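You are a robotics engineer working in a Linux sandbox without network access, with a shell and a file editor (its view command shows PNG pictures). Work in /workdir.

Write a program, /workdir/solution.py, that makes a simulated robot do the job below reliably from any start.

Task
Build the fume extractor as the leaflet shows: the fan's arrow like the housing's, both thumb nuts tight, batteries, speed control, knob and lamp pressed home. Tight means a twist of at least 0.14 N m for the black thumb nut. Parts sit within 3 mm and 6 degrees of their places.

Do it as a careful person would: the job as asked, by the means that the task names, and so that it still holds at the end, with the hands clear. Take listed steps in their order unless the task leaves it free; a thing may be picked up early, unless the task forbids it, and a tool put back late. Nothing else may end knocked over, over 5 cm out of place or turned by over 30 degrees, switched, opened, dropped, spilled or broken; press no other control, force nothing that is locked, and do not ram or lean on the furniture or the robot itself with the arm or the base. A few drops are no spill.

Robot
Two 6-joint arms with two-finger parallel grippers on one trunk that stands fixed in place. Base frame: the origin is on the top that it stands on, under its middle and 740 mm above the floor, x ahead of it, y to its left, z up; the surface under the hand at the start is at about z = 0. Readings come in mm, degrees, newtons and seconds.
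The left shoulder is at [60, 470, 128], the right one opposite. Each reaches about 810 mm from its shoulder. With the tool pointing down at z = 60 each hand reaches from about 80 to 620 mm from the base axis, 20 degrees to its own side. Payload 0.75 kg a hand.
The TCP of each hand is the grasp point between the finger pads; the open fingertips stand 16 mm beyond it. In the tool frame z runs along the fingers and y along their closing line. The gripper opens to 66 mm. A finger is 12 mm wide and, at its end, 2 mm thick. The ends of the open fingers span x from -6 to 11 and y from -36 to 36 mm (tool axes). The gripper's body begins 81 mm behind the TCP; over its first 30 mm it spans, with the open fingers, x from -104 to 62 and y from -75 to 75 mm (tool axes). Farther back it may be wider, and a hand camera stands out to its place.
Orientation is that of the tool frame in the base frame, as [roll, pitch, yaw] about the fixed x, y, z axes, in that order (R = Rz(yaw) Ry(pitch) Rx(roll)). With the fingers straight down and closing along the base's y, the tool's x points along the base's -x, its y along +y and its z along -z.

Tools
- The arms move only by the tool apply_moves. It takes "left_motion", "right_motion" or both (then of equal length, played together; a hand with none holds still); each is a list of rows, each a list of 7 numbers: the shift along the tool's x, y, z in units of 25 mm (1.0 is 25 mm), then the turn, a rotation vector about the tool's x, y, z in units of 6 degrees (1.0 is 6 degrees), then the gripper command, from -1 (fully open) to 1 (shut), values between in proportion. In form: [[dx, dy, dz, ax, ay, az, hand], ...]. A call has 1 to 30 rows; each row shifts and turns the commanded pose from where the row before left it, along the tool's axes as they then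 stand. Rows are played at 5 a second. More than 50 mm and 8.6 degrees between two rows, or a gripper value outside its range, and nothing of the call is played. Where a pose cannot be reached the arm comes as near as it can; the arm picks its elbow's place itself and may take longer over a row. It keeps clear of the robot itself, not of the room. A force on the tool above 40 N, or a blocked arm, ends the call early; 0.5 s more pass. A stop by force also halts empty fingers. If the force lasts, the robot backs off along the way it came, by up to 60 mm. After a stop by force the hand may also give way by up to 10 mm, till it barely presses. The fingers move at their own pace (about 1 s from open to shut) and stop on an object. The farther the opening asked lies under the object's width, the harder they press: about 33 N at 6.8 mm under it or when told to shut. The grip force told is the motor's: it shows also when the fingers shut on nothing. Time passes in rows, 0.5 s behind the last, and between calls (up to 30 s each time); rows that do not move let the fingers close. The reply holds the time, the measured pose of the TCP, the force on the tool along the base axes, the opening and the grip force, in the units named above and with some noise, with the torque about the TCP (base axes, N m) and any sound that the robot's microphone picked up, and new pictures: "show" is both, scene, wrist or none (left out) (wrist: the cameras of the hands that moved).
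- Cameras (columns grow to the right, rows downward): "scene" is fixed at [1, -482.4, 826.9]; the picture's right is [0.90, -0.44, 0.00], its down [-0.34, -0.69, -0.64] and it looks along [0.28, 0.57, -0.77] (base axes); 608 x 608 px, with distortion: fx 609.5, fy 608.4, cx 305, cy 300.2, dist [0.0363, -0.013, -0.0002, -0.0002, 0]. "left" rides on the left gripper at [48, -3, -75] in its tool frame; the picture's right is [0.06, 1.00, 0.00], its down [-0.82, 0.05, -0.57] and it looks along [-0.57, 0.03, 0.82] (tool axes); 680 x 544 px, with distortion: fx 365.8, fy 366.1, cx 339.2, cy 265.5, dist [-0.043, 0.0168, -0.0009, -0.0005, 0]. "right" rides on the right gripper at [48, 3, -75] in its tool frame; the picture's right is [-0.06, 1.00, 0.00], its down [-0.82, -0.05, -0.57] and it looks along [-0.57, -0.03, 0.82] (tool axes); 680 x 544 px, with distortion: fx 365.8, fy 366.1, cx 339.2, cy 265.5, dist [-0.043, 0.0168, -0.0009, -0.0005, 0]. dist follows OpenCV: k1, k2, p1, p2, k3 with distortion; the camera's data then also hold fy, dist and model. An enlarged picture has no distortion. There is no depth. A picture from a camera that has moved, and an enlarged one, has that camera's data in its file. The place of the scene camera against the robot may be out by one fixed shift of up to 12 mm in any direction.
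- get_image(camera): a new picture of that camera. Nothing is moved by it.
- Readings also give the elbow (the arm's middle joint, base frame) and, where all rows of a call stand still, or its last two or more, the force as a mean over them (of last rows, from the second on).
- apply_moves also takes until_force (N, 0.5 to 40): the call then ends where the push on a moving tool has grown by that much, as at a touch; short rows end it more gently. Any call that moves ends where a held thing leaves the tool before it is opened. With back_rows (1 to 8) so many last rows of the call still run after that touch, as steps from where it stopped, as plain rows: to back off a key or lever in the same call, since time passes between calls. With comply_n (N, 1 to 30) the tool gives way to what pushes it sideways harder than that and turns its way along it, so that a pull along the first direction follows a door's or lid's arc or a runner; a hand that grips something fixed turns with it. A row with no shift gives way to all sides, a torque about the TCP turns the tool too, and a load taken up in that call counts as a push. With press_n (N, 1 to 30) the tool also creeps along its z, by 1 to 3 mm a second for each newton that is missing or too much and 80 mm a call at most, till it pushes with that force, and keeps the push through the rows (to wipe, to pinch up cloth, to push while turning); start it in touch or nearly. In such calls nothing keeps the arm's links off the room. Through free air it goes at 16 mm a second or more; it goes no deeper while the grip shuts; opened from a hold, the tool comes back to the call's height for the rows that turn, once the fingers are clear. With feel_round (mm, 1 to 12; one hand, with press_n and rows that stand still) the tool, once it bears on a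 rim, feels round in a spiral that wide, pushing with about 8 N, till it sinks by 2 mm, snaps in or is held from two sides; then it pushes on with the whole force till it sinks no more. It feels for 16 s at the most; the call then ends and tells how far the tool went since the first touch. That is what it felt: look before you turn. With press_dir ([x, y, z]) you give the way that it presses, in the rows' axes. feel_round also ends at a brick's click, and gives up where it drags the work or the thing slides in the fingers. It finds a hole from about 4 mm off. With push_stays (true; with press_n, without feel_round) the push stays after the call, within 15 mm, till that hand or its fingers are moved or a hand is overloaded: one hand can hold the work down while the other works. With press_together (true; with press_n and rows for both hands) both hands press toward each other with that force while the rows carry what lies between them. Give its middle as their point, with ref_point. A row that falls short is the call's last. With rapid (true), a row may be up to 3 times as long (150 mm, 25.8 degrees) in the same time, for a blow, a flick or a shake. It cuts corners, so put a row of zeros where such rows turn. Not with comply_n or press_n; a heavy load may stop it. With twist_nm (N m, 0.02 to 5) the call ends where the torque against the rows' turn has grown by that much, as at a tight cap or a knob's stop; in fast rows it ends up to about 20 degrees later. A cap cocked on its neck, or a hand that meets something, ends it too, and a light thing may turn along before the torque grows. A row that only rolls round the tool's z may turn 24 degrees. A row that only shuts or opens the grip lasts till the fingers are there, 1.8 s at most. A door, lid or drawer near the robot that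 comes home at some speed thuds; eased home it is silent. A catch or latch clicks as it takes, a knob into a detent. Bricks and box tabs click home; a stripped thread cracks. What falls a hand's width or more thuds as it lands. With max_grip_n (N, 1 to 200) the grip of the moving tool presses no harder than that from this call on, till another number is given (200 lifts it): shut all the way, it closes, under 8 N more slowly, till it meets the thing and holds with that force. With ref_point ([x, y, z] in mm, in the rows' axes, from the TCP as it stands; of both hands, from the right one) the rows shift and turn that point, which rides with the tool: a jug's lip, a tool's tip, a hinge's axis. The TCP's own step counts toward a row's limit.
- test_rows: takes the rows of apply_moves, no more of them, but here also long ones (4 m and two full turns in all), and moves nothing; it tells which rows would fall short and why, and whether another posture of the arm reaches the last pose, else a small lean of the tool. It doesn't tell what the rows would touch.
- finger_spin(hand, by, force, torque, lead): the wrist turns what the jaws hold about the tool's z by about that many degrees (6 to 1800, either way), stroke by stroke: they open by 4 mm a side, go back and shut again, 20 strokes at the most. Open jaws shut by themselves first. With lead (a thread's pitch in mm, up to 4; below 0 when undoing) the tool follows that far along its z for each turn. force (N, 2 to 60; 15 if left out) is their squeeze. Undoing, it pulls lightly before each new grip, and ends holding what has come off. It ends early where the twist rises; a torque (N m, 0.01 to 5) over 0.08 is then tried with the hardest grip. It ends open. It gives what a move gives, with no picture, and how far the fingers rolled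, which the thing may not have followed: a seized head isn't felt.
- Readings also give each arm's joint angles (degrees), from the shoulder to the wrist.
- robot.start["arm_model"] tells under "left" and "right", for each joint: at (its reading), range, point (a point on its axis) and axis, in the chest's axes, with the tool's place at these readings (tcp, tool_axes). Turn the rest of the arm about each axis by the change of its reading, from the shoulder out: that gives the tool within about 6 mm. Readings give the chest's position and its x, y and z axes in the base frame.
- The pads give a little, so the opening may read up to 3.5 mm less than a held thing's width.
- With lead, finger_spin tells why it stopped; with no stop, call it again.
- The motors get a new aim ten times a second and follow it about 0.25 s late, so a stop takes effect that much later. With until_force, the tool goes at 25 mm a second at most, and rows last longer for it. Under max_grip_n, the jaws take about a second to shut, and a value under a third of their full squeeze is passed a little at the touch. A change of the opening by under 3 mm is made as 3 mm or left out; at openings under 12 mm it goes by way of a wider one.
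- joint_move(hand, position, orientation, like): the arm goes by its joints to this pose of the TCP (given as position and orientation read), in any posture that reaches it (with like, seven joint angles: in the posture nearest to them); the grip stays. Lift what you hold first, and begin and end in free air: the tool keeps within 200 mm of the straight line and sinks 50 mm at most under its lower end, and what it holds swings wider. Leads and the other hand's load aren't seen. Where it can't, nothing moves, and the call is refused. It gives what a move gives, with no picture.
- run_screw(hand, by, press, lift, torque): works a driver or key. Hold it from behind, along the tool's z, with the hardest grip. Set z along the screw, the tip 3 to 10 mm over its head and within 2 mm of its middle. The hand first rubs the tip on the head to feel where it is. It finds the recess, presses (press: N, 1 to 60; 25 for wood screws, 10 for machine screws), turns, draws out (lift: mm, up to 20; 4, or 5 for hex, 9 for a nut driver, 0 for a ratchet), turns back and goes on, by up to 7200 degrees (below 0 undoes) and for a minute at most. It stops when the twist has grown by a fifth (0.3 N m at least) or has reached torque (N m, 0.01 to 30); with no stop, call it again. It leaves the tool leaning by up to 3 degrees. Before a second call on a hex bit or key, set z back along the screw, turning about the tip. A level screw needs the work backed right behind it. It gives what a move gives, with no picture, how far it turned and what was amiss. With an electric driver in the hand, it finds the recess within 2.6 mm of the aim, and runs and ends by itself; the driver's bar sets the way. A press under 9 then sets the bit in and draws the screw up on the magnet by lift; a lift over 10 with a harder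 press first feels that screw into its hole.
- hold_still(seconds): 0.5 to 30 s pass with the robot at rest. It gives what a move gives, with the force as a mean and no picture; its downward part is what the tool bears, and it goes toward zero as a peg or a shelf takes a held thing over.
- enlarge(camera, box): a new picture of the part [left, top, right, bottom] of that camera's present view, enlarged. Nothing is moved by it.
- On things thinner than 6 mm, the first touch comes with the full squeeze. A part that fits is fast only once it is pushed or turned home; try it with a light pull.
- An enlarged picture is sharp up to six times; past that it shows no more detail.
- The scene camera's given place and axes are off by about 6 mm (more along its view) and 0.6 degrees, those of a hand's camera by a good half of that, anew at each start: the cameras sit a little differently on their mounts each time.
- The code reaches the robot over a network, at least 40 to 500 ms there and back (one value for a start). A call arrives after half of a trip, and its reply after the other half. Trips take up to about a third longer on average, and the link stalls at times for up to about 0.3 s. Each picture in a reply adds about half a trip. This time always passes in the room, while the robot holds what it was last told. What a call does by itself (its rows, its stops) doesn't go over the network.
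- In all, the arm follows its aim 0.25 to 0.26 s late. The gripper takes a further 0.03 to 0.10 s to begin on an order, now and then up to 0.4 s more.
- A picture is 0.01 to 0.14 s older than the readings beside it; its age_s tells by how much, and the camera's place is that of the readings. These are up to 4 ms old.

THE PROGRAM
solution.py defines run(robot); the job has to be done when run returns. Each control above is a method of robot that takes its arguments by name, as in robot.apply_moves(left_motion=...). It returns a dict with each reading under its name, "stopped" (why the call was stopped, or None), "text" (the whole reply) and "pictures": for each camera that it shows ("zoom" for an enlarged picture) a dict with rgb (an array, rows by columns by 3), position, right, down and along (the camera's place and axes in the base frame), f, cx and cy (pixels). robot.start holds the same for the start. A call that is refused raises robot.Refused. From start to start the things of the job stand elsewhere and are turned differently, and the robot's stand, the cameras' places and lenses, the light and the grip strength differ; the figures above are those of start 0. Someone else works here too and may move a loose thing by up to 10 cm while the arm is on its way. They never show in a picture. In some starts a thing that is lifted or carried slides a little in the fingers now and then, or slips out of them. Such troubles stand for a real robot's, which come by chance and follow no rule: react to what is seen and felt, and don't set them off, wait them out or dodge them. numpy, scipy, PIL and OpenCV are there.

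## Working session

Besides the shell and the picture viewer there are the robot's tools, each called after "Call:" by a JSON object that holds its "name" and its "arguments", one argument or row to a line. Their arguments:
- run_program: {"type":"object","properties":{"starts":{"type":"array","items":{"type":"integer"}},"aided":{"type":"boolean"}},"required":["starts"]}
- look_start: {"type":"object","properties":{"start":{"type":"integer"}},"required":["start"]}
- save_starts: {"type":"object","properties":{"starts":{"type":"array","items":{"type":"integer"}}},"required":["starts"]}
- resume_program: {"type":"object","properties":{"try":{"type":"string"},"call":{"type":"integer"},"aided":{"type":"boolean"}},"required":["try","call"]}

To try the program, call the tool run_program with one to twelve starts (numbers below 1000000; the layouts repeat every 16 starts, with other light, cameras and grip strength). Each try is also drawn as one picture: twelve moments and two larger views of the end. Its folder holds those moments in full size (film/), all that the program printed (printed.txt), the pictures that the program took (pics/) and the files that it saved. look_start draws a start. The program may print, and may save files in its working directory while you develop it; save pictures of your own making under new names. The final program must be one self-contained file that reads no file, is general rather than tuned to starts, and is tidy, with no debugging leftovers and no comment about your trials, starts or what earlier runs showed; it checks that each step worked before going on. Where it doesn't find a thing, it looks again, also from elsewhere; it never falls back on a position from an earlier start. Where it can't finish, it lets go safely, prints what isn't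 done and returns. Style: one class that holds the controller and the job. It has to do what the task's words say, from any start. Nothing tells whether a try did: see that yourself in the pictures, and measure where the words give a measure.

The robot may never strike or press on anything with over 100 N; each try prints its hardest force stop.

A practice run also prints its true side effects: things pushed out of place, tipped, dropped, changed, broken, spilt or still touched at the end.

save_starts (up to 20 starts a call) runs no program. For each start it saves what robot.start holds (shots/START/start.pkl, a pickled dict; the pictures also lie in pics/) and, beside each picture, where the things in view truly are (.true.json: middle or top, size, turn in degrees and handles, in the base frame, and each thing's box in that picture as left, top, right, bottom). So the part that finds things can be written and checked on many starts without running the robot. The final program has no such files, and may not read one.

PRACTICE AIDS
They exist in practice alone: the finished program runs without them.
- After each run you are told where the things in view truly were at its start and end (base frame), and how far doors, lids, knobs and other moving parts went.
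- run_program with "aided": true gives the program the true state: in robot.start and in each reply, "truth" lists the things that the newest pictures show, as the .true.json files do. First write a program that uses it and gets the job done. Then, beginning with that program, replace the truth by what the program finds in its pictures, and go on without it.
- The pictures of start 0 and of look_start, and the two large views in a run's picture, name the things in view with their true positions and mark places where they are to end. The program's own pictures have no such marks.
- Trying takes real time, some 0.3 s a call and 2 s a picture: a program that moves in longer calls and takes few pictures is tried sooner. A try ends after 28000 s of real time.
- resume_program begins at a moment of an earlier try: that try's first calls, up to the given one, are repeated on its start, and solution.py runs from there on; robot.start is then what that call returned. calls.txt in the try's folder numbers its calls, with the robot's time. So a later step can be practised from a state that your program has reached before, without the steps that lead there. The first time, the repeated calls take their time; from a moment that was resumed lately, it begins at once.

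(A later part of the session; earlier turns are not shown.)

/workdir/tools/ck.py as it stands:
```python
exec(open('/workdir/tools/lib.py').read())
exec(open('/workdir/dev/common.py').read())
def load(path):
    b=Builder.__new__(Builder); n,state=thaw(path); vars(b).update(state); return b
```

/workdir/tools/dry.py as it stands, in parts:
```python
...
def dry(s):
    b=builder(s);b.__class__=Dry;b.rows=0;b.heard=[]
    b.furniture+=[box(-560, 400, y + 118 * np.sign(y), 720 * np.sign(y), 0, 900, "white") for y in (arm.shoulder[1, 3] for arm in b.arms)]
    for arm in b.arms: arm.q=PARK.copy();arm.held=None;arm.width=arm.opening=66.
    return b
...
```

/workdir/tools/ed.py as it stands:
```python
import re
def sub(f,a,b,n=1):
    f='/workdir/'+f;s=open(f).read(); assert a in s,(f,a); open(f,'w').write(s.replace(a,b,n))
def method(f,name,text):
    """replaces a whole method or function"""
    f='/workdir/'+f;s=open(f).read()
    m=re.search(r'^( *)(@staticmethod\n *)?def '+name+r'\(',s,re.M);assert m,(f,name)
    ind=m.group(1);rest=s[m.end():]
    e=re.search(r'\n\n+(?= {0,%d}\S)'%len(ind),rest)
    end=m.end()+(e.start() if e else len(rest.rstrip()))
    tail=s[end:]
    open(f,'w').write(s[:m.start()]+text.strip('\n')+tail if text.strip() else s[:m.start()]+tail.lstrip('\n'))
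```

Call:
{"name": "run_program", "arguments": {
  "starts": [3,5,6,7,9,12]
}}

```text
start 3: the program ran to its end; ended at 676 s after 200 calls; force stops 0; side effects: none; picture: runs/014_start3/film.png
truly, at the start (base frame, mm): intake grille middle [278.0, 377.0, 59.0], turned -90.0 degrees; fleece filter middle [278.0, 332.0, 59.0], turned -90.0 degrees; pleated filter middle [278.0, 284.0, 59.0], turned -90.0 degrees; carbon filter middle [278.0, 232.0, 59.0], turned -90.0 degrees; extractor fan middle [147.0, 65.0, 40.0], turned -52.0 degrees; intake grille middle [393.0, 377.0, 59.0], turned -90.0 degrees; extractor lid middle [403.0, 257.0, 30.0], turned -90.0 degrees; black thumb nut middle [246.0, -164.0, 14.0], turned 91.0 degrees; slide-in battery middle [470.0, -9.0, 18.0], turned -11.0 degrees; black thumb nut middle [379.0, -238.0, 14.0], turned 142.0 degrees; slide-in battery middle [342.0, -333.0, 18.0], turned 165.0 degrees; speed control middle [138.0, -134.0, 13.0], turned -61.0 degrees; speed knob middle [457.0, -139.0, 16.0], turned -133.0 degrees; pilot lamp middle [225.0, -218.0, 16.0], turned -165.0 degrees; extractor housing middle [306.0, 22.0, 67.0], turned -90.0 degrees; extractor work board middle [338.0, 32.0, 13.0], turned -90.0 degrees
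truly, at the end (base frame, mm): intake grille middle [278.0, 377.0, 59.0], turned -90.0 degrees; fleece filter middle [278.0, 332.0, 59.0], turned -90.0 degrees; pleated filter middle [278.0, 284.0, 59.0], turned -90.0 degrees; carbon filter middle [278.0, 232.0, 59.0], turned -90.0 degrees; extractor fan middle [147.0, 65.0, 40.0], turned -52.0 degrees; intake grille middle [393.0, 377.0, 59.0], turned -90.0 degrees; extractor lid middle [333.0, 22.0, 117.0], turned -90.0 degrees; black thumb nut middle [378.0, 23.0, 125.0], turned -86.0 degrees; slide-in battery middle [470.0, -9.0, 18.0], turned -12.0 degrees; black thumb nut middle [289.0, 23.0, 125.0], turned 12.0 degrees; speed control middle [138.0, -134.0, 13.0], turned -61.0 degrees; speed knob middle [457.0, -139.0, 16.0], turned -133.0 degrees; pilot lamp middle [225.0, -218.0, 16.0], turned -165.0 degrees; extractor housing middle [307.0, 23.0, 67.0], turned -90.0 degrees; extractor work board middle [338.0, 32.0, 13.0], turned -90.0 degrees; leaflet middle [617.0, -8.0, 133.0], turned -88.0 degrees

start 5: the program ran to its end; ended at 364 s after 121 calls; force stops 0; side effects: none; picture: runs/014_start5/film.png
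truly, at the start (base frame, mm): intake grille middle [278.0, 377.0, 59.0], turned -90.0 degrees; fleece filter middle [278.0, 332.0, 59.0], turned -90.0 degrees; pleated filter middle [278.0, 284.0, 59.0], turned -90.0 degrees; carbon filter middle [278.0, 232.0, 59.0], turned -90.0 degrees; extractor fan middle [153.0, 159.0, 40.0], turned 134.0 degrees; intake grille middle [393.0, 377.0, 59.0], turned -90.0 degrees; extractor lid middle [403.0, 257.0, 30.0], turned -90.0 degrees; black thumb nut middle [203.0, -262.0, 14.0], turned 129.0 degrees; slide-in battery middle [425.0, -45.0, 18.0], turned -118.0 degrees; black thumb nut middle [280.0, -112.0, 14.0], turned 32.0 degrees; slide-in battery middle [189.0, -196.0, 17.0], turned -180.0 degrees; speed control middle [281.0, -316.0, 21.0], turned 43.0 degrees; speed knob middle [411.0, 88.0, 16.0], turned 29.0 degrees; pilot lamp middle [199.0, -122.0, 16.0], turned -147.0 degrees; blue work t-shirt middle [351.0, -477.0, 44.0], its own corners (two of the hem, then the upper outer ends) [[342.0, -383.0, 3.0], [370.0, -488.0, 2.0], [221.0, -396.0, 12.0], [410.0, -408.0, 1.0]], the middle of its top edge [318.0, -587.0, 5.0], 12% lying open; extractor housing middle [306.0, 22.0, 67.0], turned -90.0 degrees
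truly, at the end (base frame, mm): intake grille middle [278.0, 377.0, 59.0], turned -90.0 degrees; fleece filter middle [278.0, 332.0, 59.0], turned -90.0 degrees; pleated filter middle [278.0, 284.0, 59.0], turned -90.0 degrees; carbon filter middle [278.0, 232.0, 59.0], turned -90.0 degrees; extractor fan middle [153.0, 159.0, 40.0], turned 134.0 degrees; intake grille middle [393.0, 377.0, 59.0], turned -90.0 degrees; extractor lid middle [333.0, 23.0, 117.0], turned -91.0 degrees; slide-in battery middle [425.0, -45.0, 18.0], turned -119.0 degrees; black thumb nut middle [288.0, 23.0, 125.0], turned -166.0 degrees; slide-in battery middle [189.0, -196.0, 17.0], turned -180.0 degrees; speed control middle [281.0, -316.0, 21.0], turned 43.0 degrees; speed knob middle [411.0, 88.0, 16.0], turned 29.0 degrees; pilot lamp middle [198.0, -122.0, 16.0], turned -146.0 degrees; extractor housing middle [305.0, 23.0, 67.0], turned -91.0 degrees; extractor work board middle [338.0, 32.0, 13.0], turned -90.0 degrees; leaflet middle [621.0, -4.0, 133.0], turned -90.0 degrees
TROUBLE 8 the thumb nut is not in its seat

start 6: the program ran to its end; ended at 401 s after 173 calls; force stops 0; side effects: none; picture: runs/014_start6/film.png
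truly, at the start (base frame, mm): intake grille middle [278.0, 377.0, 59.0], turned -90.0 degrees; fleece filter middle [278.0, 332.0, 59.0], turned -90.0 degrees; pleated filter middle [278.0, 284.0, 59.0], turned -90.0 degrees; carbon filter middle [278.0, 232.0, 59.0], turned -90.0 degrees; extractor fan middle [169.0, 198.0, 40.0], turned 2.0 degrees; intake grille middle [393.0, 377.0, 59.0], turned -90.0 degrees; extractor lid middle [403.0, 257.0, 30.0], turned -90.0 degrees; black thumb nut middle [292.0, -188.0, 14.0], turned 115.0 degrees; slide-in battery middle [428.0, 121.0, 18.0], turned -12.0 degrees; black thumb nut middle [362.0, -282.0, 14.0], turned 46.0 degrees; slide-in battery middle [145.0, -76.0, 10.0], turned -100.0 degrees; speed control middle [180.0, -222.0, 17.0], turned -44.0 degrees; speed knob middle [460.0, -174.0, 16.0], turned -98.0 degrees; pilot lamp middle [155.0, -136.0, 8.0], turned 150.0 degrees; extractor housing middle [306.0, 22.0, 67.0], turned -90.0 degrees; extractor work board middle [338.0, 32.0, 13.0], turned -90.0 degrees
truly, at the end (base frame, mm): fleece filter middle [278.0, 332.0, 59.0], turned -90.0 degrees; pleated filter middle [278.0, 284.0, 59.0], turned -90.0 degrees; carbon filter middle [278.0, 232.0, 59.0], turned -90.0 degrees; extractor fan middle [169.0, 198.0, 40.0], turned 2.0 degrees; intake grille middle [393.0, 377.0, 59.0], turned -90.0 degrees; extractor lid middle [403.0, 257.0, 30.0], turned -90.0 degrees; black thumb nut middle [292.0, -188.0, 14.0], turned 115.0 degrees; slide-in battery middle [255.0, 93.0, 53.0], turned 90.0 degrees; black thumb nut middle [362.0, -282.0, 14.0], turned 46.0 degrees; slide-in battery middle [255.0, 51.0, 53.0], turned -90.0 degrees; speed control middle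 [180.0, -222.0, 17.0], turned -44.0 degrees; speed knob middle [460.0, -174.0, 16.0], turned -98.0 degrees; pilot lamp middle [155.0, -136.0, 8.0], turned 150.0 degrees; extractor housing middle [306.0, 21.0, 67.0], turned -90.0 degrees; extractor work board middle [338.0, 32.0, 13.0], turned -90.0 degrees; blue work t-shirt middle [351.0, -477.0, 44.0], its own corners (two of the hem, then the upper outer ends) [[342.0, -383.0, 3.0], [370.0, -488.0, 2.0], [221.0, -396.0, 12.0], [410.0, -408.0, 1.0]], the middle of its top edge [318.0, -587.0, 5.0], 12% lying open
TROUBLE 11 no plan

start 7: the program ran to its end; ended at 223 s after 74 calls; force stops 0; side effects: none; picture: runs/014_start7/film.png
truly, at the start (base frame, mm): intake grille middle [278.0, 377.0, 59.0], turned -90.0 degrees; fleece filter middle [278.0, 332.0, 59.0], turned -90.0 degrees; pleated filter middle [278.0, 284.0, 59.0], turned -90.0 degrees; carbon filter middle [278.0, 232.0, 59.0], turned -90.0 degrees; extractor fan middle [147.0, 198.0, 13.0], turned 97.0 degrees; intake grille middle [393.0, 377.0, 59.0], turned -90.0 degrees; extractor lid middle [403.0, 257.0, 30.0], turned -90.0 degrees; black thumb nut middle [226.0, -285.0, 14.0], turned -66.0 degrees; slide-in battery middle [419.0, -21.0, 18.0], turned -110.0 degrees; black thumb nut middle [126.0, -161.0, 6.0], turned 33.0 degrees; slide-in battery middle [335.0, -313.0, 18.0], turned 105.0 degrees; speed control middle [282.0, -169.0, 21.0], turned 89.0 degrees; speed knob middle [407.0, -101.0, 16.0], turned 118.0 degrees; pilot lamp middle [213.0, -230.0, 16.0], turned -132.0 degrees; blue work t-shirt middle [351.0, -477.0, 44.0], its own corners (two of the hem, then the upper outer ends) [[342.0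, -383.0, 3.0], [370.0, -488.0, 2.0], [221.0, -396.0, 12.0], [410.0, -408.0, 1.0]], the middle of its top edge [318.0, -587.0, 5.0], 12% lying open; extractor housing middle [306.0, 22.0, 67.0], turned -90.0 degrees
truly, at the end (base frame, mm): intake grille middle [278.0, 377.0, 59.0], turned -90.0 degrees; fleece filter middle [278.0, 332.0, 59.0], turned -90.0 degrees; pleated filter middle [278.0, 284.0, 59.0], turned -90.0 degrees; carbon filter middle [278.0, 232.0, 59.0], turned -90.0 degrees; extractor fan middle [333.0, -6.0, 54.0], turned -90.0 degrees; intake grille middle [393.0, 377.0, 59.0], turned -90.0 degrees; extractor lid middle [403.0, 257.0, 30.0], turned -90.0 degrees; black thumb nut middle [226.0, -285.0, 14.0], turned -66.0 degrees; slide-in battery middle [419.0, -21.0, 18.0], turned -110.0 degrees; black thumb nut middle [126.0, -161.0, 6.0], turned 33.0 degrees; slide-in battery middle [335.0, -313.0, 18.0], turned 105.0 degrees; speed control middle [282.0, -169.0, 21.0], turned 89.0 degrees; speed knob middle [407.0, -101.0, 16.0], turned 118.0 degrees; pilot lamp middle [213.0, -230.0, 16.0], turned -132.0 degrees; extractor housing middle [306.0, 22.0, 67.0], turned -90.0 degrees; extractor work board middle [338.0, 32.0, 13.0], turned -90.0 degrees

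start 9: the program ran to its end; ended at 479 s after 234 calls; force stops 0; side effects: none; picture: runs/014_start9/film.png
truly, at the start (base frame, mm): intake grille middle [278.0, 377.0, 59.0], turned -90.0 degrees; fleece filter middle [278.0, 332.0, 59.0], turned -90.0 degrees; pleated filter middle [278.0, 284.0, 59.0], turned -90.0 degrees; carbon filter middle [278.0, 232.0, 59.0], turned -90.0 degrees; extractor fan middle [149.0, 282.0, 40.0], turned 89.0 degrees; intake grille middle [393.0, 377.0, 59.0], turned -90.0 degrees; extractor lid middle [442.0, 259.0, 30.0], turned 84.0 degrees; black thumb nut middle [311.0, -233.0, 14.0], turned -114.0 degrees; slide-in battery middle [417.0, 76.0, 18.0], turned 97.0 degrees; black thumb nut middle [275.0, -299.0, 14.0], turned -61.0 degrees; slide-in battery middle [237.0, -98.0, 18.0], turned 179.0 degrees; speed control middle [349.0, -338.0, 21.0], turned 116.0 degrees; speed knob middle [459.0, -65.0, 16.0], turned 166.0 degrees; pilot lamp middle [410.0, -290.0, 16.0], turned -85.0 degrees; extractor housing middle [306.0, 22.0, 67.0], turned -90.0 degrees; extractor work board middle [338.0, 32.0, 13.0], turned -90.0 degrees
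truly, at the end (base frame, mm): intake grille middle [278.0, 377.0, 59.0], turned -90.0 degrees; fleece filter middle [278.0, 332.0, 59.0], turned -90.0 degrees; pleated filter middle [278.0, 284.0, 59.0], turned -90.0 degrees; carbon filter middle [278.0, 232.0, 59.0], turned -90.0 degrees; extractor fan middle [149.0, 282.0, 40.0], turned 89.0 degrees; intake grille middle [393.0, 377.0, 59.0], turned -90.0 degrees; extractor lid middle [442.0, 259.0, 30.0], turned 84.0 degrees; black thumb nut middle [311.0, -233.0, 14.0], turned -114.0 degrees; slide-in battery middle [417.0, 76.0, 18.0], turned 98.0 degrees; black thumb nut middle [275.0, -299.0, 14.0], turned -60.0 degrees; slide-in battery middle [237.0, -98.0, 18.0], turned -170.0 degrees; speed control middle [255.0, 0.0, 39.0], turned 90.0 degrees; speed knob middle [255.0, 0.0, 56.0], turned 129.0 degrees; pilot lamp middle [223.0, -68.0, 24.0], turned -111.0 degrees; extractor housing middle [306.0, 22.0, 67.0], turned -90.0 degrees; extractor work board middle [338.0, 32.0, 13.0], turned -90.0 degrees
TROUBLE 12 the lamp is not in its seat

start 12: the program ran to its end; ended at 286 s after 119 calls; force stops 0; side effects: none; picture: runs/014_start12/film.png
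truly, at the start (base frame, mm): intake grille middle [278.0, 377.0, 59.0], turned -90.0 degrees; fleece filter middle [278.0, 332.0, 59.0], turned -90.0 degrees; pleated filter middle [278.0, 284.0, 59.0], turned -90.0 degrees; carbon filter middle [278.0, 232.0, 59.0], turned -90.0 degrees; extractor fan middle [135.0, 7.0, 13.0], turned -122.0 degrees; intake grille middle [393.0, 377.0, 59.0], turned -90.0 degrees; extractor lid middle [403.0, 257.0, 30.0], turned -90.0 degrees; black thumb nut middle [205.0, -150.0, 14.0], turned 148.0 degrees; slide-in battery middle [439.0, 125.0, 18.0], turned 175.0 degrees; black thumb nut middle [253.0, -251.0, 14.0], turned -132.0 degrees; slide-in battery middle [402.0, -264.0, 18.0], turned 67.0 degrees; speed control middle [63.0, -136.0, 13.0], turned 56.0 degrees; speed knob middle [444.0, -186.0, 16.0], turned 102.0 degrees; pilot lamp middle [247.0, -137.0, 16.0], turned -115.0 degrees; extractor housing middle [306.0, 22.0, 67.0], turned -90.0 degrees; extractor work board middle [338.0, 32.0, 13.0], turned -90.0 degrees
truly, at the end (base frame, mm): intake grille middle [278.0, 377.0, 59.0], turned -90.0 degrees; fleece filter middle [278.0, 332.0, 59.0], turned -90.0 degrees; pleated filter middle [278.0, 284.0, 59.0], turned -90.0 degrees; carbon filter middle [278.0, 232.0, 59.0], turned -90.0 degrees; extractor fan middle [333.0, -6.0, 54.0], turned -90.0 degrees; intake grille middle [393.0, 377.0, 59.0], turned -90.0 degrees; extractor lid middle [403.0, 257.0, 30.0], turned -90.0 degrees; black thumb nut middle [205.0, -150.0, 14.0], turned 148.0 degrees; slide-in battery middle [439.0, 125.0, 18.0], turned 175.0 degrees; black thumb nut middle [253.0, -251.0, 14.0], turned -132.0 degrees; slide-in battery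 middle [402.0, -264.0, 18.0], turned 67.0 degrees; speed control middle [63.0, -136.0, 13.0], turned 56.0 degrees; speed knob middle [444.0, -186.0, 16.0], turned 102.0 degrees; pilot lamp middle [247.0, -137.0, 16.0], turned -115.0 degrees; extractor housing middle [306.0, 22.0, 67.0], turned -90.0 degrees; extractor work board middle [338.0, 32.0, 13.0], turned -90.0 degrees
```

```bash
cd /workdir
f(){ grep -v " look \|settle\| part \|opening\|CHECKP" runs/014_start$1/notes.txt | sed 's/array//g; s/  */ /g; s/vs nominal.*//; s/\([0-9]\.[0-9][0-9]\)[0-9]*/\1/g' | cut -c1-260; }; f 3 | sed -n '17,200p' | head -50
```

```text
[70 167s] PLAN thumb nut right w 21.5 tilt 4 -> 4 [-220. -45. 0.06] cost 67
[82 192s] load 0.67 change [-1.31 -0.1 1.66 -0.06 -4.02 0. ] 
[86 198s] push 1.5 miss [ 0.09 -0.43 -1.26 0.26 -0.1 -0.02] F [0.4 3.2 6.4]
[90 203s] VERIFY thumb nut q0.76 s0.82 [-1.59 -0.6 1.43 0.02 -0.83 0. ]
[90 203s] PLAN thumb nut left w 21.5 tilt 0 -> 0 seat cost 14
[104 229s] load 0.68 change [-2.07 0.05 2.8 -0.03 -2.69 -0.01] 
[107 236s] load 0.70 change [-0.06 -0.13 0.2 -0.02 -0.98 0.02] 
[113 243s] push 3.0 miss [-0.31 1.74 -1.33 0.21 0.16 -0.06] F [ 10.1 -14.4 4.6]
[113 243s] NUT height 7.67
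[114 244s] load 0.70 change [ 0. 0.04 -0.04 -0.05 -0. -0.01] 
[115 249s] NUT turned; height 1.64 xy [45.37 -1.19] F [ 6.3 -8. 7.5] [-53.17 51.35 25.38 -0.37 106.88 0.04] [0.09, 0.11, 0.12]
[116 254s] NUT turned; height 1.52 xy [43.64 1.41] F [ 11.5 -17.5 5.2] [-54.23 40.61 45.43 2.33 92.1 139.46] [0.31, 0.1, 0.14]
[117 256s] relaxed 1.52
[118 257s] pulled 1.55 [-13.4 17.9 -7.7]
[119 258s] load 0.69 change [ 0.83 0.14 -1.04 -0.01 -3.5 -0.02] 
[120 259s] back 2.21
[121 290s] STOP finger_spin the arm has no room for the strokes
[121 290s] TEXT fingers rolled: 3.0 / strokes: 3 / stopped: the arm has no room for the strokes
[121 290s] SPIN [ 45.12 0.57 114.91] [-54.3 40.23 46.5 2.77 90.72 175.64] 20.4 [-2.5 2.7 0.8]
[123 292s] VERIFY thumb nut q0.59 s0.76 [-0.73 1.8 1.98 1.97 1.41 -0. ]
[124 315s] STOP finger_spin the arm has no room for the strokes
[124 315s] TEXT fingers rolled: 3.0 / strokes: 3 / stopped: the arm has no room for the strokes
[124 315s] SPIN [ 45.19 1.2 115.87] [-54.3 40.29 46.21 2.87 91.11 175.97] 20.5 [-1.1 2.1 0.9]
[126 317s] VERIFY thumb nut q0.59 s0.76 [-0.78 1.86 2.52 1.91 0.97 -0. ]
[127 339s] STOP finger_spin the arm has no room for the strokes
[127 339s] TEXT fingers rolled: 3.0 / strokes: 3 / stopped: the arm has no room for the strokes
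[127 339s] SPIN [ 44.34 2.06 116.38] [-54.47 40.24 46.2 3.25 91.43 175.92] 20.7 [ 8.3 -10.3 5.2]
[129 342s] VERIFY thumb nut q0.53 s0.70 [-0.51 1.47 3.1 1.91 0.71 -0.01]
[130 365s] STOP finger_spin the arm has no room for the strokes
[130 365s] TEXT fingers rolled: 3.0 / strokes: 3 / stopped: the arm has no room for the strokes
[130 365s] SPIN [ 44.56 1.96 117.53] [-54.56 40.02 46.4 3.51 91.2 175.95] 20.5 [ 8.1 -11.3 5.2]
[132 367s] VERIFY thumb nut q0.57 s0.74 [-0.51 1.66 2.98 2.01 1.02 0. ]
[133 389s] STOP finger_spin the arm has no room for the strokes
[133 389s] TEXT fingers rolled: 3.0 / strokes: 3 / stopped: the arm has no room for the strokes
[133 389s] SPIN [ 44.98 1.53 118.37] [-54.7 40.12 46.07 3.9 91.34 175.72] 20.5 [-0.6 3.7 -0.7]
[135 391s] VERIFY thumb nut q0.60 s0.76 [-0.51 1.94 2.83 1.81 1.13 0. ]
[136 419s] STOP finger_spin the arm has no room for the strokes
[136 419s] TEXT fingers rolled: 3.0 / strokes: 3 / stopped: the arm has no room for the strokes
[136 419s] SPIN [ 44.99 1.54 118.97] [-55.02 40.14 45.97 4.69 91.45 175.93] 20.6 [ 9.3 -11.8 5.8]
[138 422s] VERIFY thumb nut q0.61 s0.77 [-0.39 1.86 2.83 1.98 1.18 -0.01]
[139 424s] STOP apply_moves stopped in row 7 (left hand): the held thing left the tool; the commanded pose is now the measured one
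[139 424s] TEXT stopped in row 7 (left hand): the held thing left the tool; the commanded pose is now the measured one
[145 435s] GAUGE 3.79
[145 435s] PLAN thumb nut right w 21.5 tilt 0 -> 0 seat cost 13
[158 461s] load 0.76 change [-1.88 -0.17 3.53 0.02 -2.88 0.02] 
[161 469s] load 0.79 change [ 0.18 0. 0.14 0.09 -1.72 0.01] 
[168 476s] push 3.0 miss [ 2.73 -1.12 0.45 0.09 -0.3 -0.46] F [4.1 9.1 1.9]
[168 476s] NUT height 9.44
[169 477s] load 0.78 change [-0.03 -0.02 0.02 0.08 0.14 0.01] 
[170 482s] NUT turned; height 8.57 xy [-45.91 2.98] F [ -8.3 -15. -1.4] [ 65.78 50.41 26.24 0.08 107.74 0.19] [0.09, -0.1, 0.12]
```

```bash
cd /workdir; f(){ grep -v " look \|settle\| part \|opening\|CHECKP\|STOP finger" runs/014_start$1/notes.txt | sed 's/array//g; s/  */ /g; s/vs nominal.*//; s/\([0-9]\.[0-9][0-9]\)[0-9]*/\1/g' | cut -c1-200; }; f 3 | sed -n '61,70p'; f 3 | tail -3; echo; f 5 | grep -A14 "NUT height"; python3 - <<'E'
import cv2,numpy as np
ims=[cv2.imread(f'runs/014_start3/looks/{n}.jpg') for n in (107,114,119,123,138,145)]
im=np.vstack([np.hstack([i[:330,130:560] for i in ims[:3]]),np.hstack([i[:330,130:560] for i in ims[3:5]]+[ims[5][100:430,130:560]])])
cv2.imwrite('pics/m.png',cv2.resize(im,None,fx=1.3,fy=1.3,interpolation=cv2.INTER_CUBIC))
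E
```

```text
[171 487s] NUT turned; height 2.47 xy [-43.56 -1.43] F [ 9.8 19.1 1.9] [ 64.29 37.07 51.97 2.57 87.65 138.74] [-0.04, 0.12, 0.12]
[172 488s] relaxed 2.57
[173 490s] pulled 7.64 [ -8.2 -15.3 -4.4]
[174 491s] load 0.73 change [-0.31 0.05 0.2 0.06 0.45 -0. ] 
[175 493s] back 0.53
[176 516s] TEXT fingers rolled: 3.0 / strokes: 3 / stopped: the arm has no room for the strokes
[176 516s] SPIN [-45.29 -0.69 114.43] [ 64.27 37.18 52.15 3.1 87.43 173.1 ] 21.4 [-0.4 1.2 0.4]
[178 518s] VERIFY thumb nut q0.52 s0.72 [-0.79 -1.41 1.97 -1.73 1.25 0.01]
[179 547s] TEXT fingers rolled: 3.0 / strokes: 3 / stopped: the arm has no room for the strokes
[179 547s] SPIN [-46.07 -1.68 110.43] [ 64.18 36.68 53.84 3.4 86.08 173. ] 21.2 [1.2 3.1 1.2]
[191 660s] SPIN [-48.36 -7.05 110.97] [ 63.46 34.77 57.21 5.09 84.32 173.1 ] 21.0 [4.8 6.6 2. ]
[193 662s] VERIFY thumb nut q0.12 s0.24 [ 0.43 0.22 -3.25 -0.03 -0.02 0. ]
[200 676s] GAUGE 4.21

[86 234s] NUT height 10.20
[87 235s] load 0.70 change [ 0.01 0.04 0.13 -0. -0.42 -0.01] 
[88 241s] NUT turned; height 5.21 xy [-44.73 1.36] F [ -7.4 -17.6 -4.2] [ 66.64 51.08 25.92 -0.2 108.19 0.3 ] [0.13, -0.14, 0.13]
[89 246s] NUT turned; height 2.49 xy [-44.76 -0.81] F [ 7. 11.7 0.3] [ 65.36 38.47 49.73 2.9 89.28 138.93] [-0.06, 0.23, 0.17]
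[90 248s] relaxed 2.49
[91 250s] pulled 3.04 [ -6.6 -15.3 -7.9]
[92 251s] load 0.71 change [ 0.27 0.12 0.1 -0.07 -1.84 -0.02] 
[93 253s] back 2.40
[94 309s] TEXT fingers rolled: 1.0 / strokes: 1 / stopped: the grip shut on nothing
[94 309s] SPIN [-46.3 -0.08 127.98] [ 65.38 37.32 49.65 3.28 89.29 171.45] 0.0 [3.3 6.9 3.1]
[96 311s] VERIFY thumb nut q0.03 s0.90 [ 0.06 -0.7 14.46 -0.02 -0.01 -0. ]
[97 314s] TEXT fingers rolled: 0.0 / strokes: 0 / stopped: the jaws are shut, and hold nothing
[97 314s] SPIN [-46.62 -0.32 129.12] [ 65.44 37.28 49.52 3.21 89.52 171.41] 0.0 [ 1.9 2.5 -0.7]
[99 317s] VERIFY thumb nut q0.05 s1.00 [-0.33 -0.02 15.2 -0.01 0.02 -0. ]
[100 320s] TEXT fingers rolled: 0.0 / strokes: 0 / stopped: the jaws are shut, and hold nothing
```

View /workdir/pics/m.png

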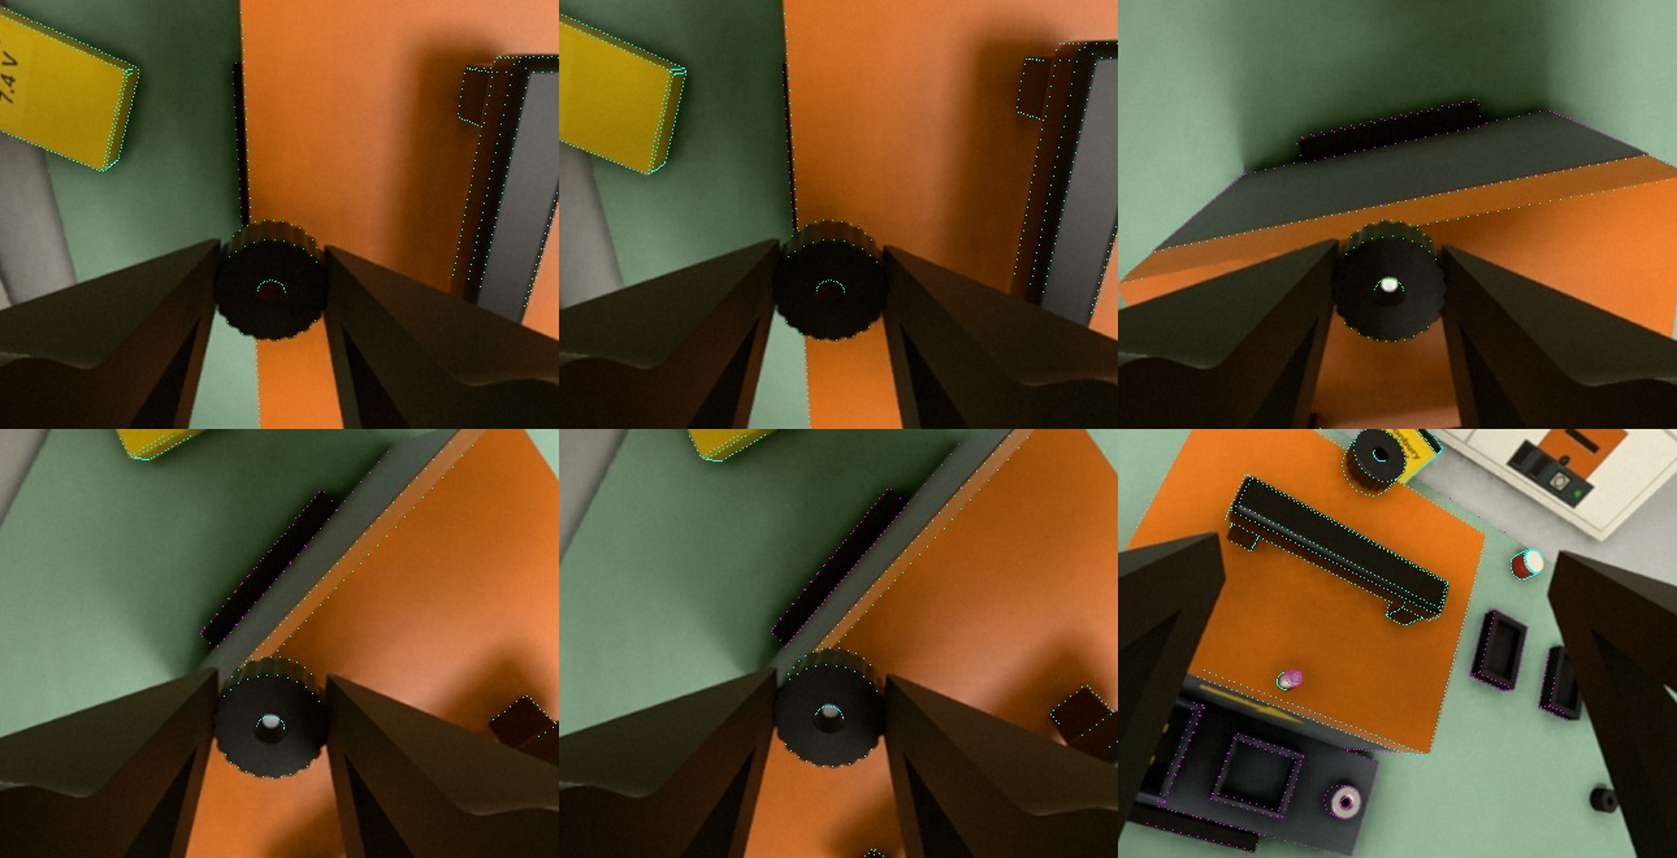

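```bash
cd /workdir; f(){ grep -v " look \|settle\| part \|opening\|CHECKP\|STOP finger\|push 1.5" runs/014_start$1/notes.txt | sed 's/array//g; s/  */ /g; s/vs nominal.*//; s/\([0-9]\.[0-9][0-9]\)[0-9]*/\1/g; s/ miss//' | cut -c1-130; }; f 6 | sed -n '10,200p' | grep -v "push 2.0.*" ; echo; f 9 | sed -n '10,200p'; for s in 7 12; do f $s | sed -n '10,22p' | grep "FAN\|follo\|PLAN"; done
```

```text
[36 86s] PLAN battery right w 38 tilt 38 -> 52 [ -70. -150. 8.] cost 74
[46 141s] load 0.87 change [-0.32 -0.15 -2.21 -0.11 -0.37 0.31] 
[52 153s] VERIFY battery q0.71 s0.88 [-0.39 -0.29 -0.88 -0.42 -0.83 0.03]
[52 153s] PLAN battery right w 20 tilt 3 -> 3 seat cost 8
[65 180s] load 0.83 change [-0.42 -0.07 -0.09 0.25 0.24 -0.24] 
[67 183s] load 0.83 change [ 0.01 -0.08 -0.03 0.16 0.02 -0.01] 
[75 195s] height 6.90
[76 197s] height 1.19
[77 200s] TEXT heard: snap
[77 200s] height -1.10
[78 201s] load 0.84 change [ 0.27 0. -0.39 -0.1 1.04 -0.13] 
[79 204s] PRESSED height -1.08 [-0.52 0.96 -1.08 0.86 0.69 0.15] [-0.2 2.6 16.9]
[84 211s] GAUGE -1.60
[90 227s] push 5.0 [-0.29 -0.27 3.15 -0.14 -0.09 -0.17] F [ 1.6 -3.6 15.8]
[95 236s] GAUGE after 20 -0.69
[99 245s] push 5.0 [ 0.35 0.38 2.11 0.02 -0.18 0.24] F [-0.4 -0.3 12. ]
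[104 254s] GAUGE after 30 -0.10
[104 254s] PLAN battery left w 38 tilt 0 -> 0 [-330.31 192.5 10. ] cost 81
[117 289s] load 0.95 change [-0.43 0.25 -2.08 0.02 -2.2 0. ] 
[124 300s] VERIFY battery q0.92 s0.94 [-0.22 -0.06 0.08 -0.24 0.05 0.05]
[124 300s] PLAN battery left w 38 tilt 37 -> 53 seat cost 31
[137 332s] load 0.94 change [ 0.06 0.26 0.34 -0.41 0.57 0.51] 
[139 336s] load 0.95 change [ 0.01 -0.01 -0.22 -0.19 -0.13 -0.1 ] 
[143 343s] height 7.61
[144 345s] height 4.43
[145 347s] height 3.04
[146 348s] load 0.97 change [-0. -0.02 -0.04 0.11 2.79 -0.11] 
[147 352s] PRESSED height 2.77 [ 0.21 -0.25 2.78 1.7 -0.05 -0.14] [-6.7 13.6 15.6]
[152 359s] GAUGE 2.84
[157 371s] TEXT heard: snap
[157 371s] push 5.0 [ 0.18 0.94 -1.61 0.11 0.02 -0.04] F [0.2 2. 9.3]
[162 379s] GAUGE after 20 -1.69
[166 388s] push 5.0 [-0.74 -0.11 3.21 -0.15 -0.02 0.08] F [-1.4 2.5 13.8]
[173 400s] GAUGE after 30 0.17
[173 400s] TROUBLE no plan

[55 172s] PLAN speed control right w 30 tilt 45 -> 45 [-205. 145. 0.] cost 74
[68 201s] load 0.84 change [ 0.13 -0.21 0.21 -0.04 -0.35 0.01] 
[76 211s] VERIFY speed control q0.77 s0.77 [-0.4 0.9 0.06 0.16 -0.24 -0.01]
[76 211s] PLAN speed control left w 30 tilt 0 -> 0 seat cost 9
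[92 239s] load 0.45 change [-0.42 0.19 0.33 0.01 0.25 0.28] 
[94 243s] load 0.48 change [-0.1 0. -0.03 0.02 -0.29 -0.02] 
[98 248s] push 2.0 [-0.65 0.28 -1.68 0.49 0.02 -0.07] F [0.2 1.4 3.4]
[99 250s] push 2.0 [ 0.03 -0.39 5.75 -0.34 0.13 -0.11] F [ 0.3 -3.8 15. ]
[99 250s] height 0.77
[100 251s] load 0.65 change [ 0.03 -0.07 -0.11 0.07 -0.01 -0.16] 
[101 254s] PRESSED height 0.81 [ 0.25 -0.09 0.82 -0.35 0. 0.12] [-0.3 -1.9 17. ]
[106 260s] GAUGE 1.94
[111 274s] push 5.0 [ 0.02 0.12 1.42 -0.19 -0.03 0.16] F [ 0.1 -5.8 13.1]
[112 276s] TEXT heard: snap
[119 287s] GAUGE after 20 0.29
[124 298s] push 5.0 [-0.64 0.09 1.73 0.23 -0.22 -0.17] F [ 0.6 0. 14. ]
[132 311s] GAUGE after 30 0.27
[132 311s] PLAN knob right w 19.5 tilt 3 -> 3 seat cost 9
[149 340s] load 0.89 change [ 0.29 -0.15 -0.16 0.08 -0.03 -0.01] 
[151 343s] load 0.89 change [-0.02 0.01 -0.02 0. -0. 0. ] 
[152 345s] push 2.0 [ 0.19 0.51 5.19 0.34 -0.16 -0.12] F [-1.6 -4.1 12.1]
[154 347s] load 0.90 change [-0.03 0.07 0.04 0.06 0.23 -0. ] 
[158 352s] push 2.0 [ 0.21 0.17 5.04 0.27 -0.1 -0.09] F [-0.2 0.1 11.9]
[160 354s] load 0.90 change [ 0.02 0. -0.01 0.06 0. -0. ] 
[163 358s] push 2.0 [ 0.22 -0.35 -2.18 -0.02 -0.08 -0.08] F [0.4 1.8 3.6]
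[164 360s] push 2.0 [ 0.09 0.07 4.99 -0.01 -0.16 -0.01] F [-0.5 -4.4 11.4]
[164 360s] height 0.80
[165 361s] load 0.89 change [ 0.01 -0.01 -0.08 -0.07 -0.04 0. ] 
[166 364s] PRESSED height 1.08 [ 0.04 0.16 1.08 0.07 -0.33 0.15] [-0.2 -1.3 17.4]
[171 370s] GAUGE 1.20
[180 387s] push 5.0 [-0.62 0.04 1.28 0.03 0.05 0.02] F [-4.9 13.7 6. ]
[185 394s] GAUGE after 20 1.50
[190 404s] push 5.0 [-0.07 -0.17 0.57 -0.05 0.19 0.18] F [ 0.5 -2.4 13.4]
[191 406s] TEXT heard: snap
[196 412s] GAUGE after 30 -0.18
[196 412s] PLAN lamp right w 14.2 tilt 23 -> 63 seat cost 34
[213 442s] load 0.65 change [ 0.23 0.16 -0.81 0.04 -1.92 -0.08] 
[215 445s] load 0.66 change [-0.11 0.06 0.15 0.05 -0.79 -0.12] 
[218 449s] push 2.0 [-0.34 -0.35 -1.83 0.03 0.39 -0.19] F [1.7 3.6 3.8]
[219 451s] push 2.0 [-0.24 0.07 5.02 0.6 0.27 0.28] F [ -7.8 -11.6 13.4]
[219 451s] height 2.19
[220 452s] load 0.64 change [ 0.02 0.04 -0.03 -0.03 0.2 0.05] 
[221 455s] PRESSED height 2.06 [-0.41 0.16 2.07 0.62 0.2 0.41] [ -6.6 -13.5 15.9]
[234 478s] TROUBLE the lamp is not in its seat
[44 156s] followed 23 [-3.78 1.11 2.15 -0. 0.41 -0.17] [-6.6 7.8 15.9]
[50 168s] FAN [-129.91 175.9 47.2 ] [ 1. -0. 0.] [ 0. 0. -1.]
[50 168s] PLAN fan left w 25 tilt 7 -> 8 seat cost 10
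[42 130s] followed 26 [ 0.17 -7.39 0.12 -1.9 -0.48 0.26] [ 2.2 -8.9 9. ]
[48 139s] FAN [-183.16 142.27 12.59] [-0. 0. 1.] [ 1. -0. 0.]
[55 162s] followed 23 [-6.45 0.14 1.19 0.37 0.6 -0.72] [-6.3 7.9 13.6]
[61 172s] FAN [-129.96 141.21 46.84] [ 1. -0.01 0. ] [ 0. 0. -1.]
[71 200s] PLAN fan left w 25 tilt 38 -> 52 [-215. -85. 0.] cost 73
[88 232s] PLAN fan right w 25 tilt 4 -> 4 seat cost 9
```

```bash
cd /workdir; wc -l src/*.py dev/*.py tools/*.py; ls runs
```

```text
    79 src/10_maths.py
   129 src/20_solids.py
   199 src/30_models.py
   210 src/40_vision.py
   267 src/45_finding.py
   140 src/50_arm.py
    48 src/55_room.py
   215 src/60_motion.py
   124 src/70_looking.py
    64 src/75_inventory.py
    88 src/80_planning.py
   118 src/85_handling.py
    77 src/86_sliding.py
    78 src/87_fitting.py
     1 src/99_end.py
    80 dev/common.py
    44 dev/expA.py
    74 dev/expB.py
    14 dev/stair.py
    13 dev/survey.py
    81 tools/ba.py
    19 tools/ba0.py
    47 tools/ba2.py
    38 tools/base.py
     5 tools/build.py
     4 tools/ck.py
    47 tools/dry.py
    12 tools/ed.py
    56 tools/expl.py
    34 tools/findtest.py
    28 tools/kcal.py
    29 tools/kin.py
    31 tools/lib.py
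    32 tools/meas.py
    11 tools/mont.py
    36 tools/plantest.py
    63 tools/pm.py
    14 tools/stiff.py
    16 tools/truth.py
  2665 total
002_start5
003_start5
004_start5
005_start7
006_start7
007_start6
008_start0
009_start0
010_start0
010_start3
011_start1
011_start10
011_start11
011_start12
011_start14
011_start15
011_start2
011_start4
011_start5
011_start6
011_start8
011_start9
012_start0
012_start2
012_start3
012_start7
013_start3
013_start5
013_start6
013_start7
013_start9
014_start12
014_start3
014_start5
014_start6
014_start7
014_start9
```

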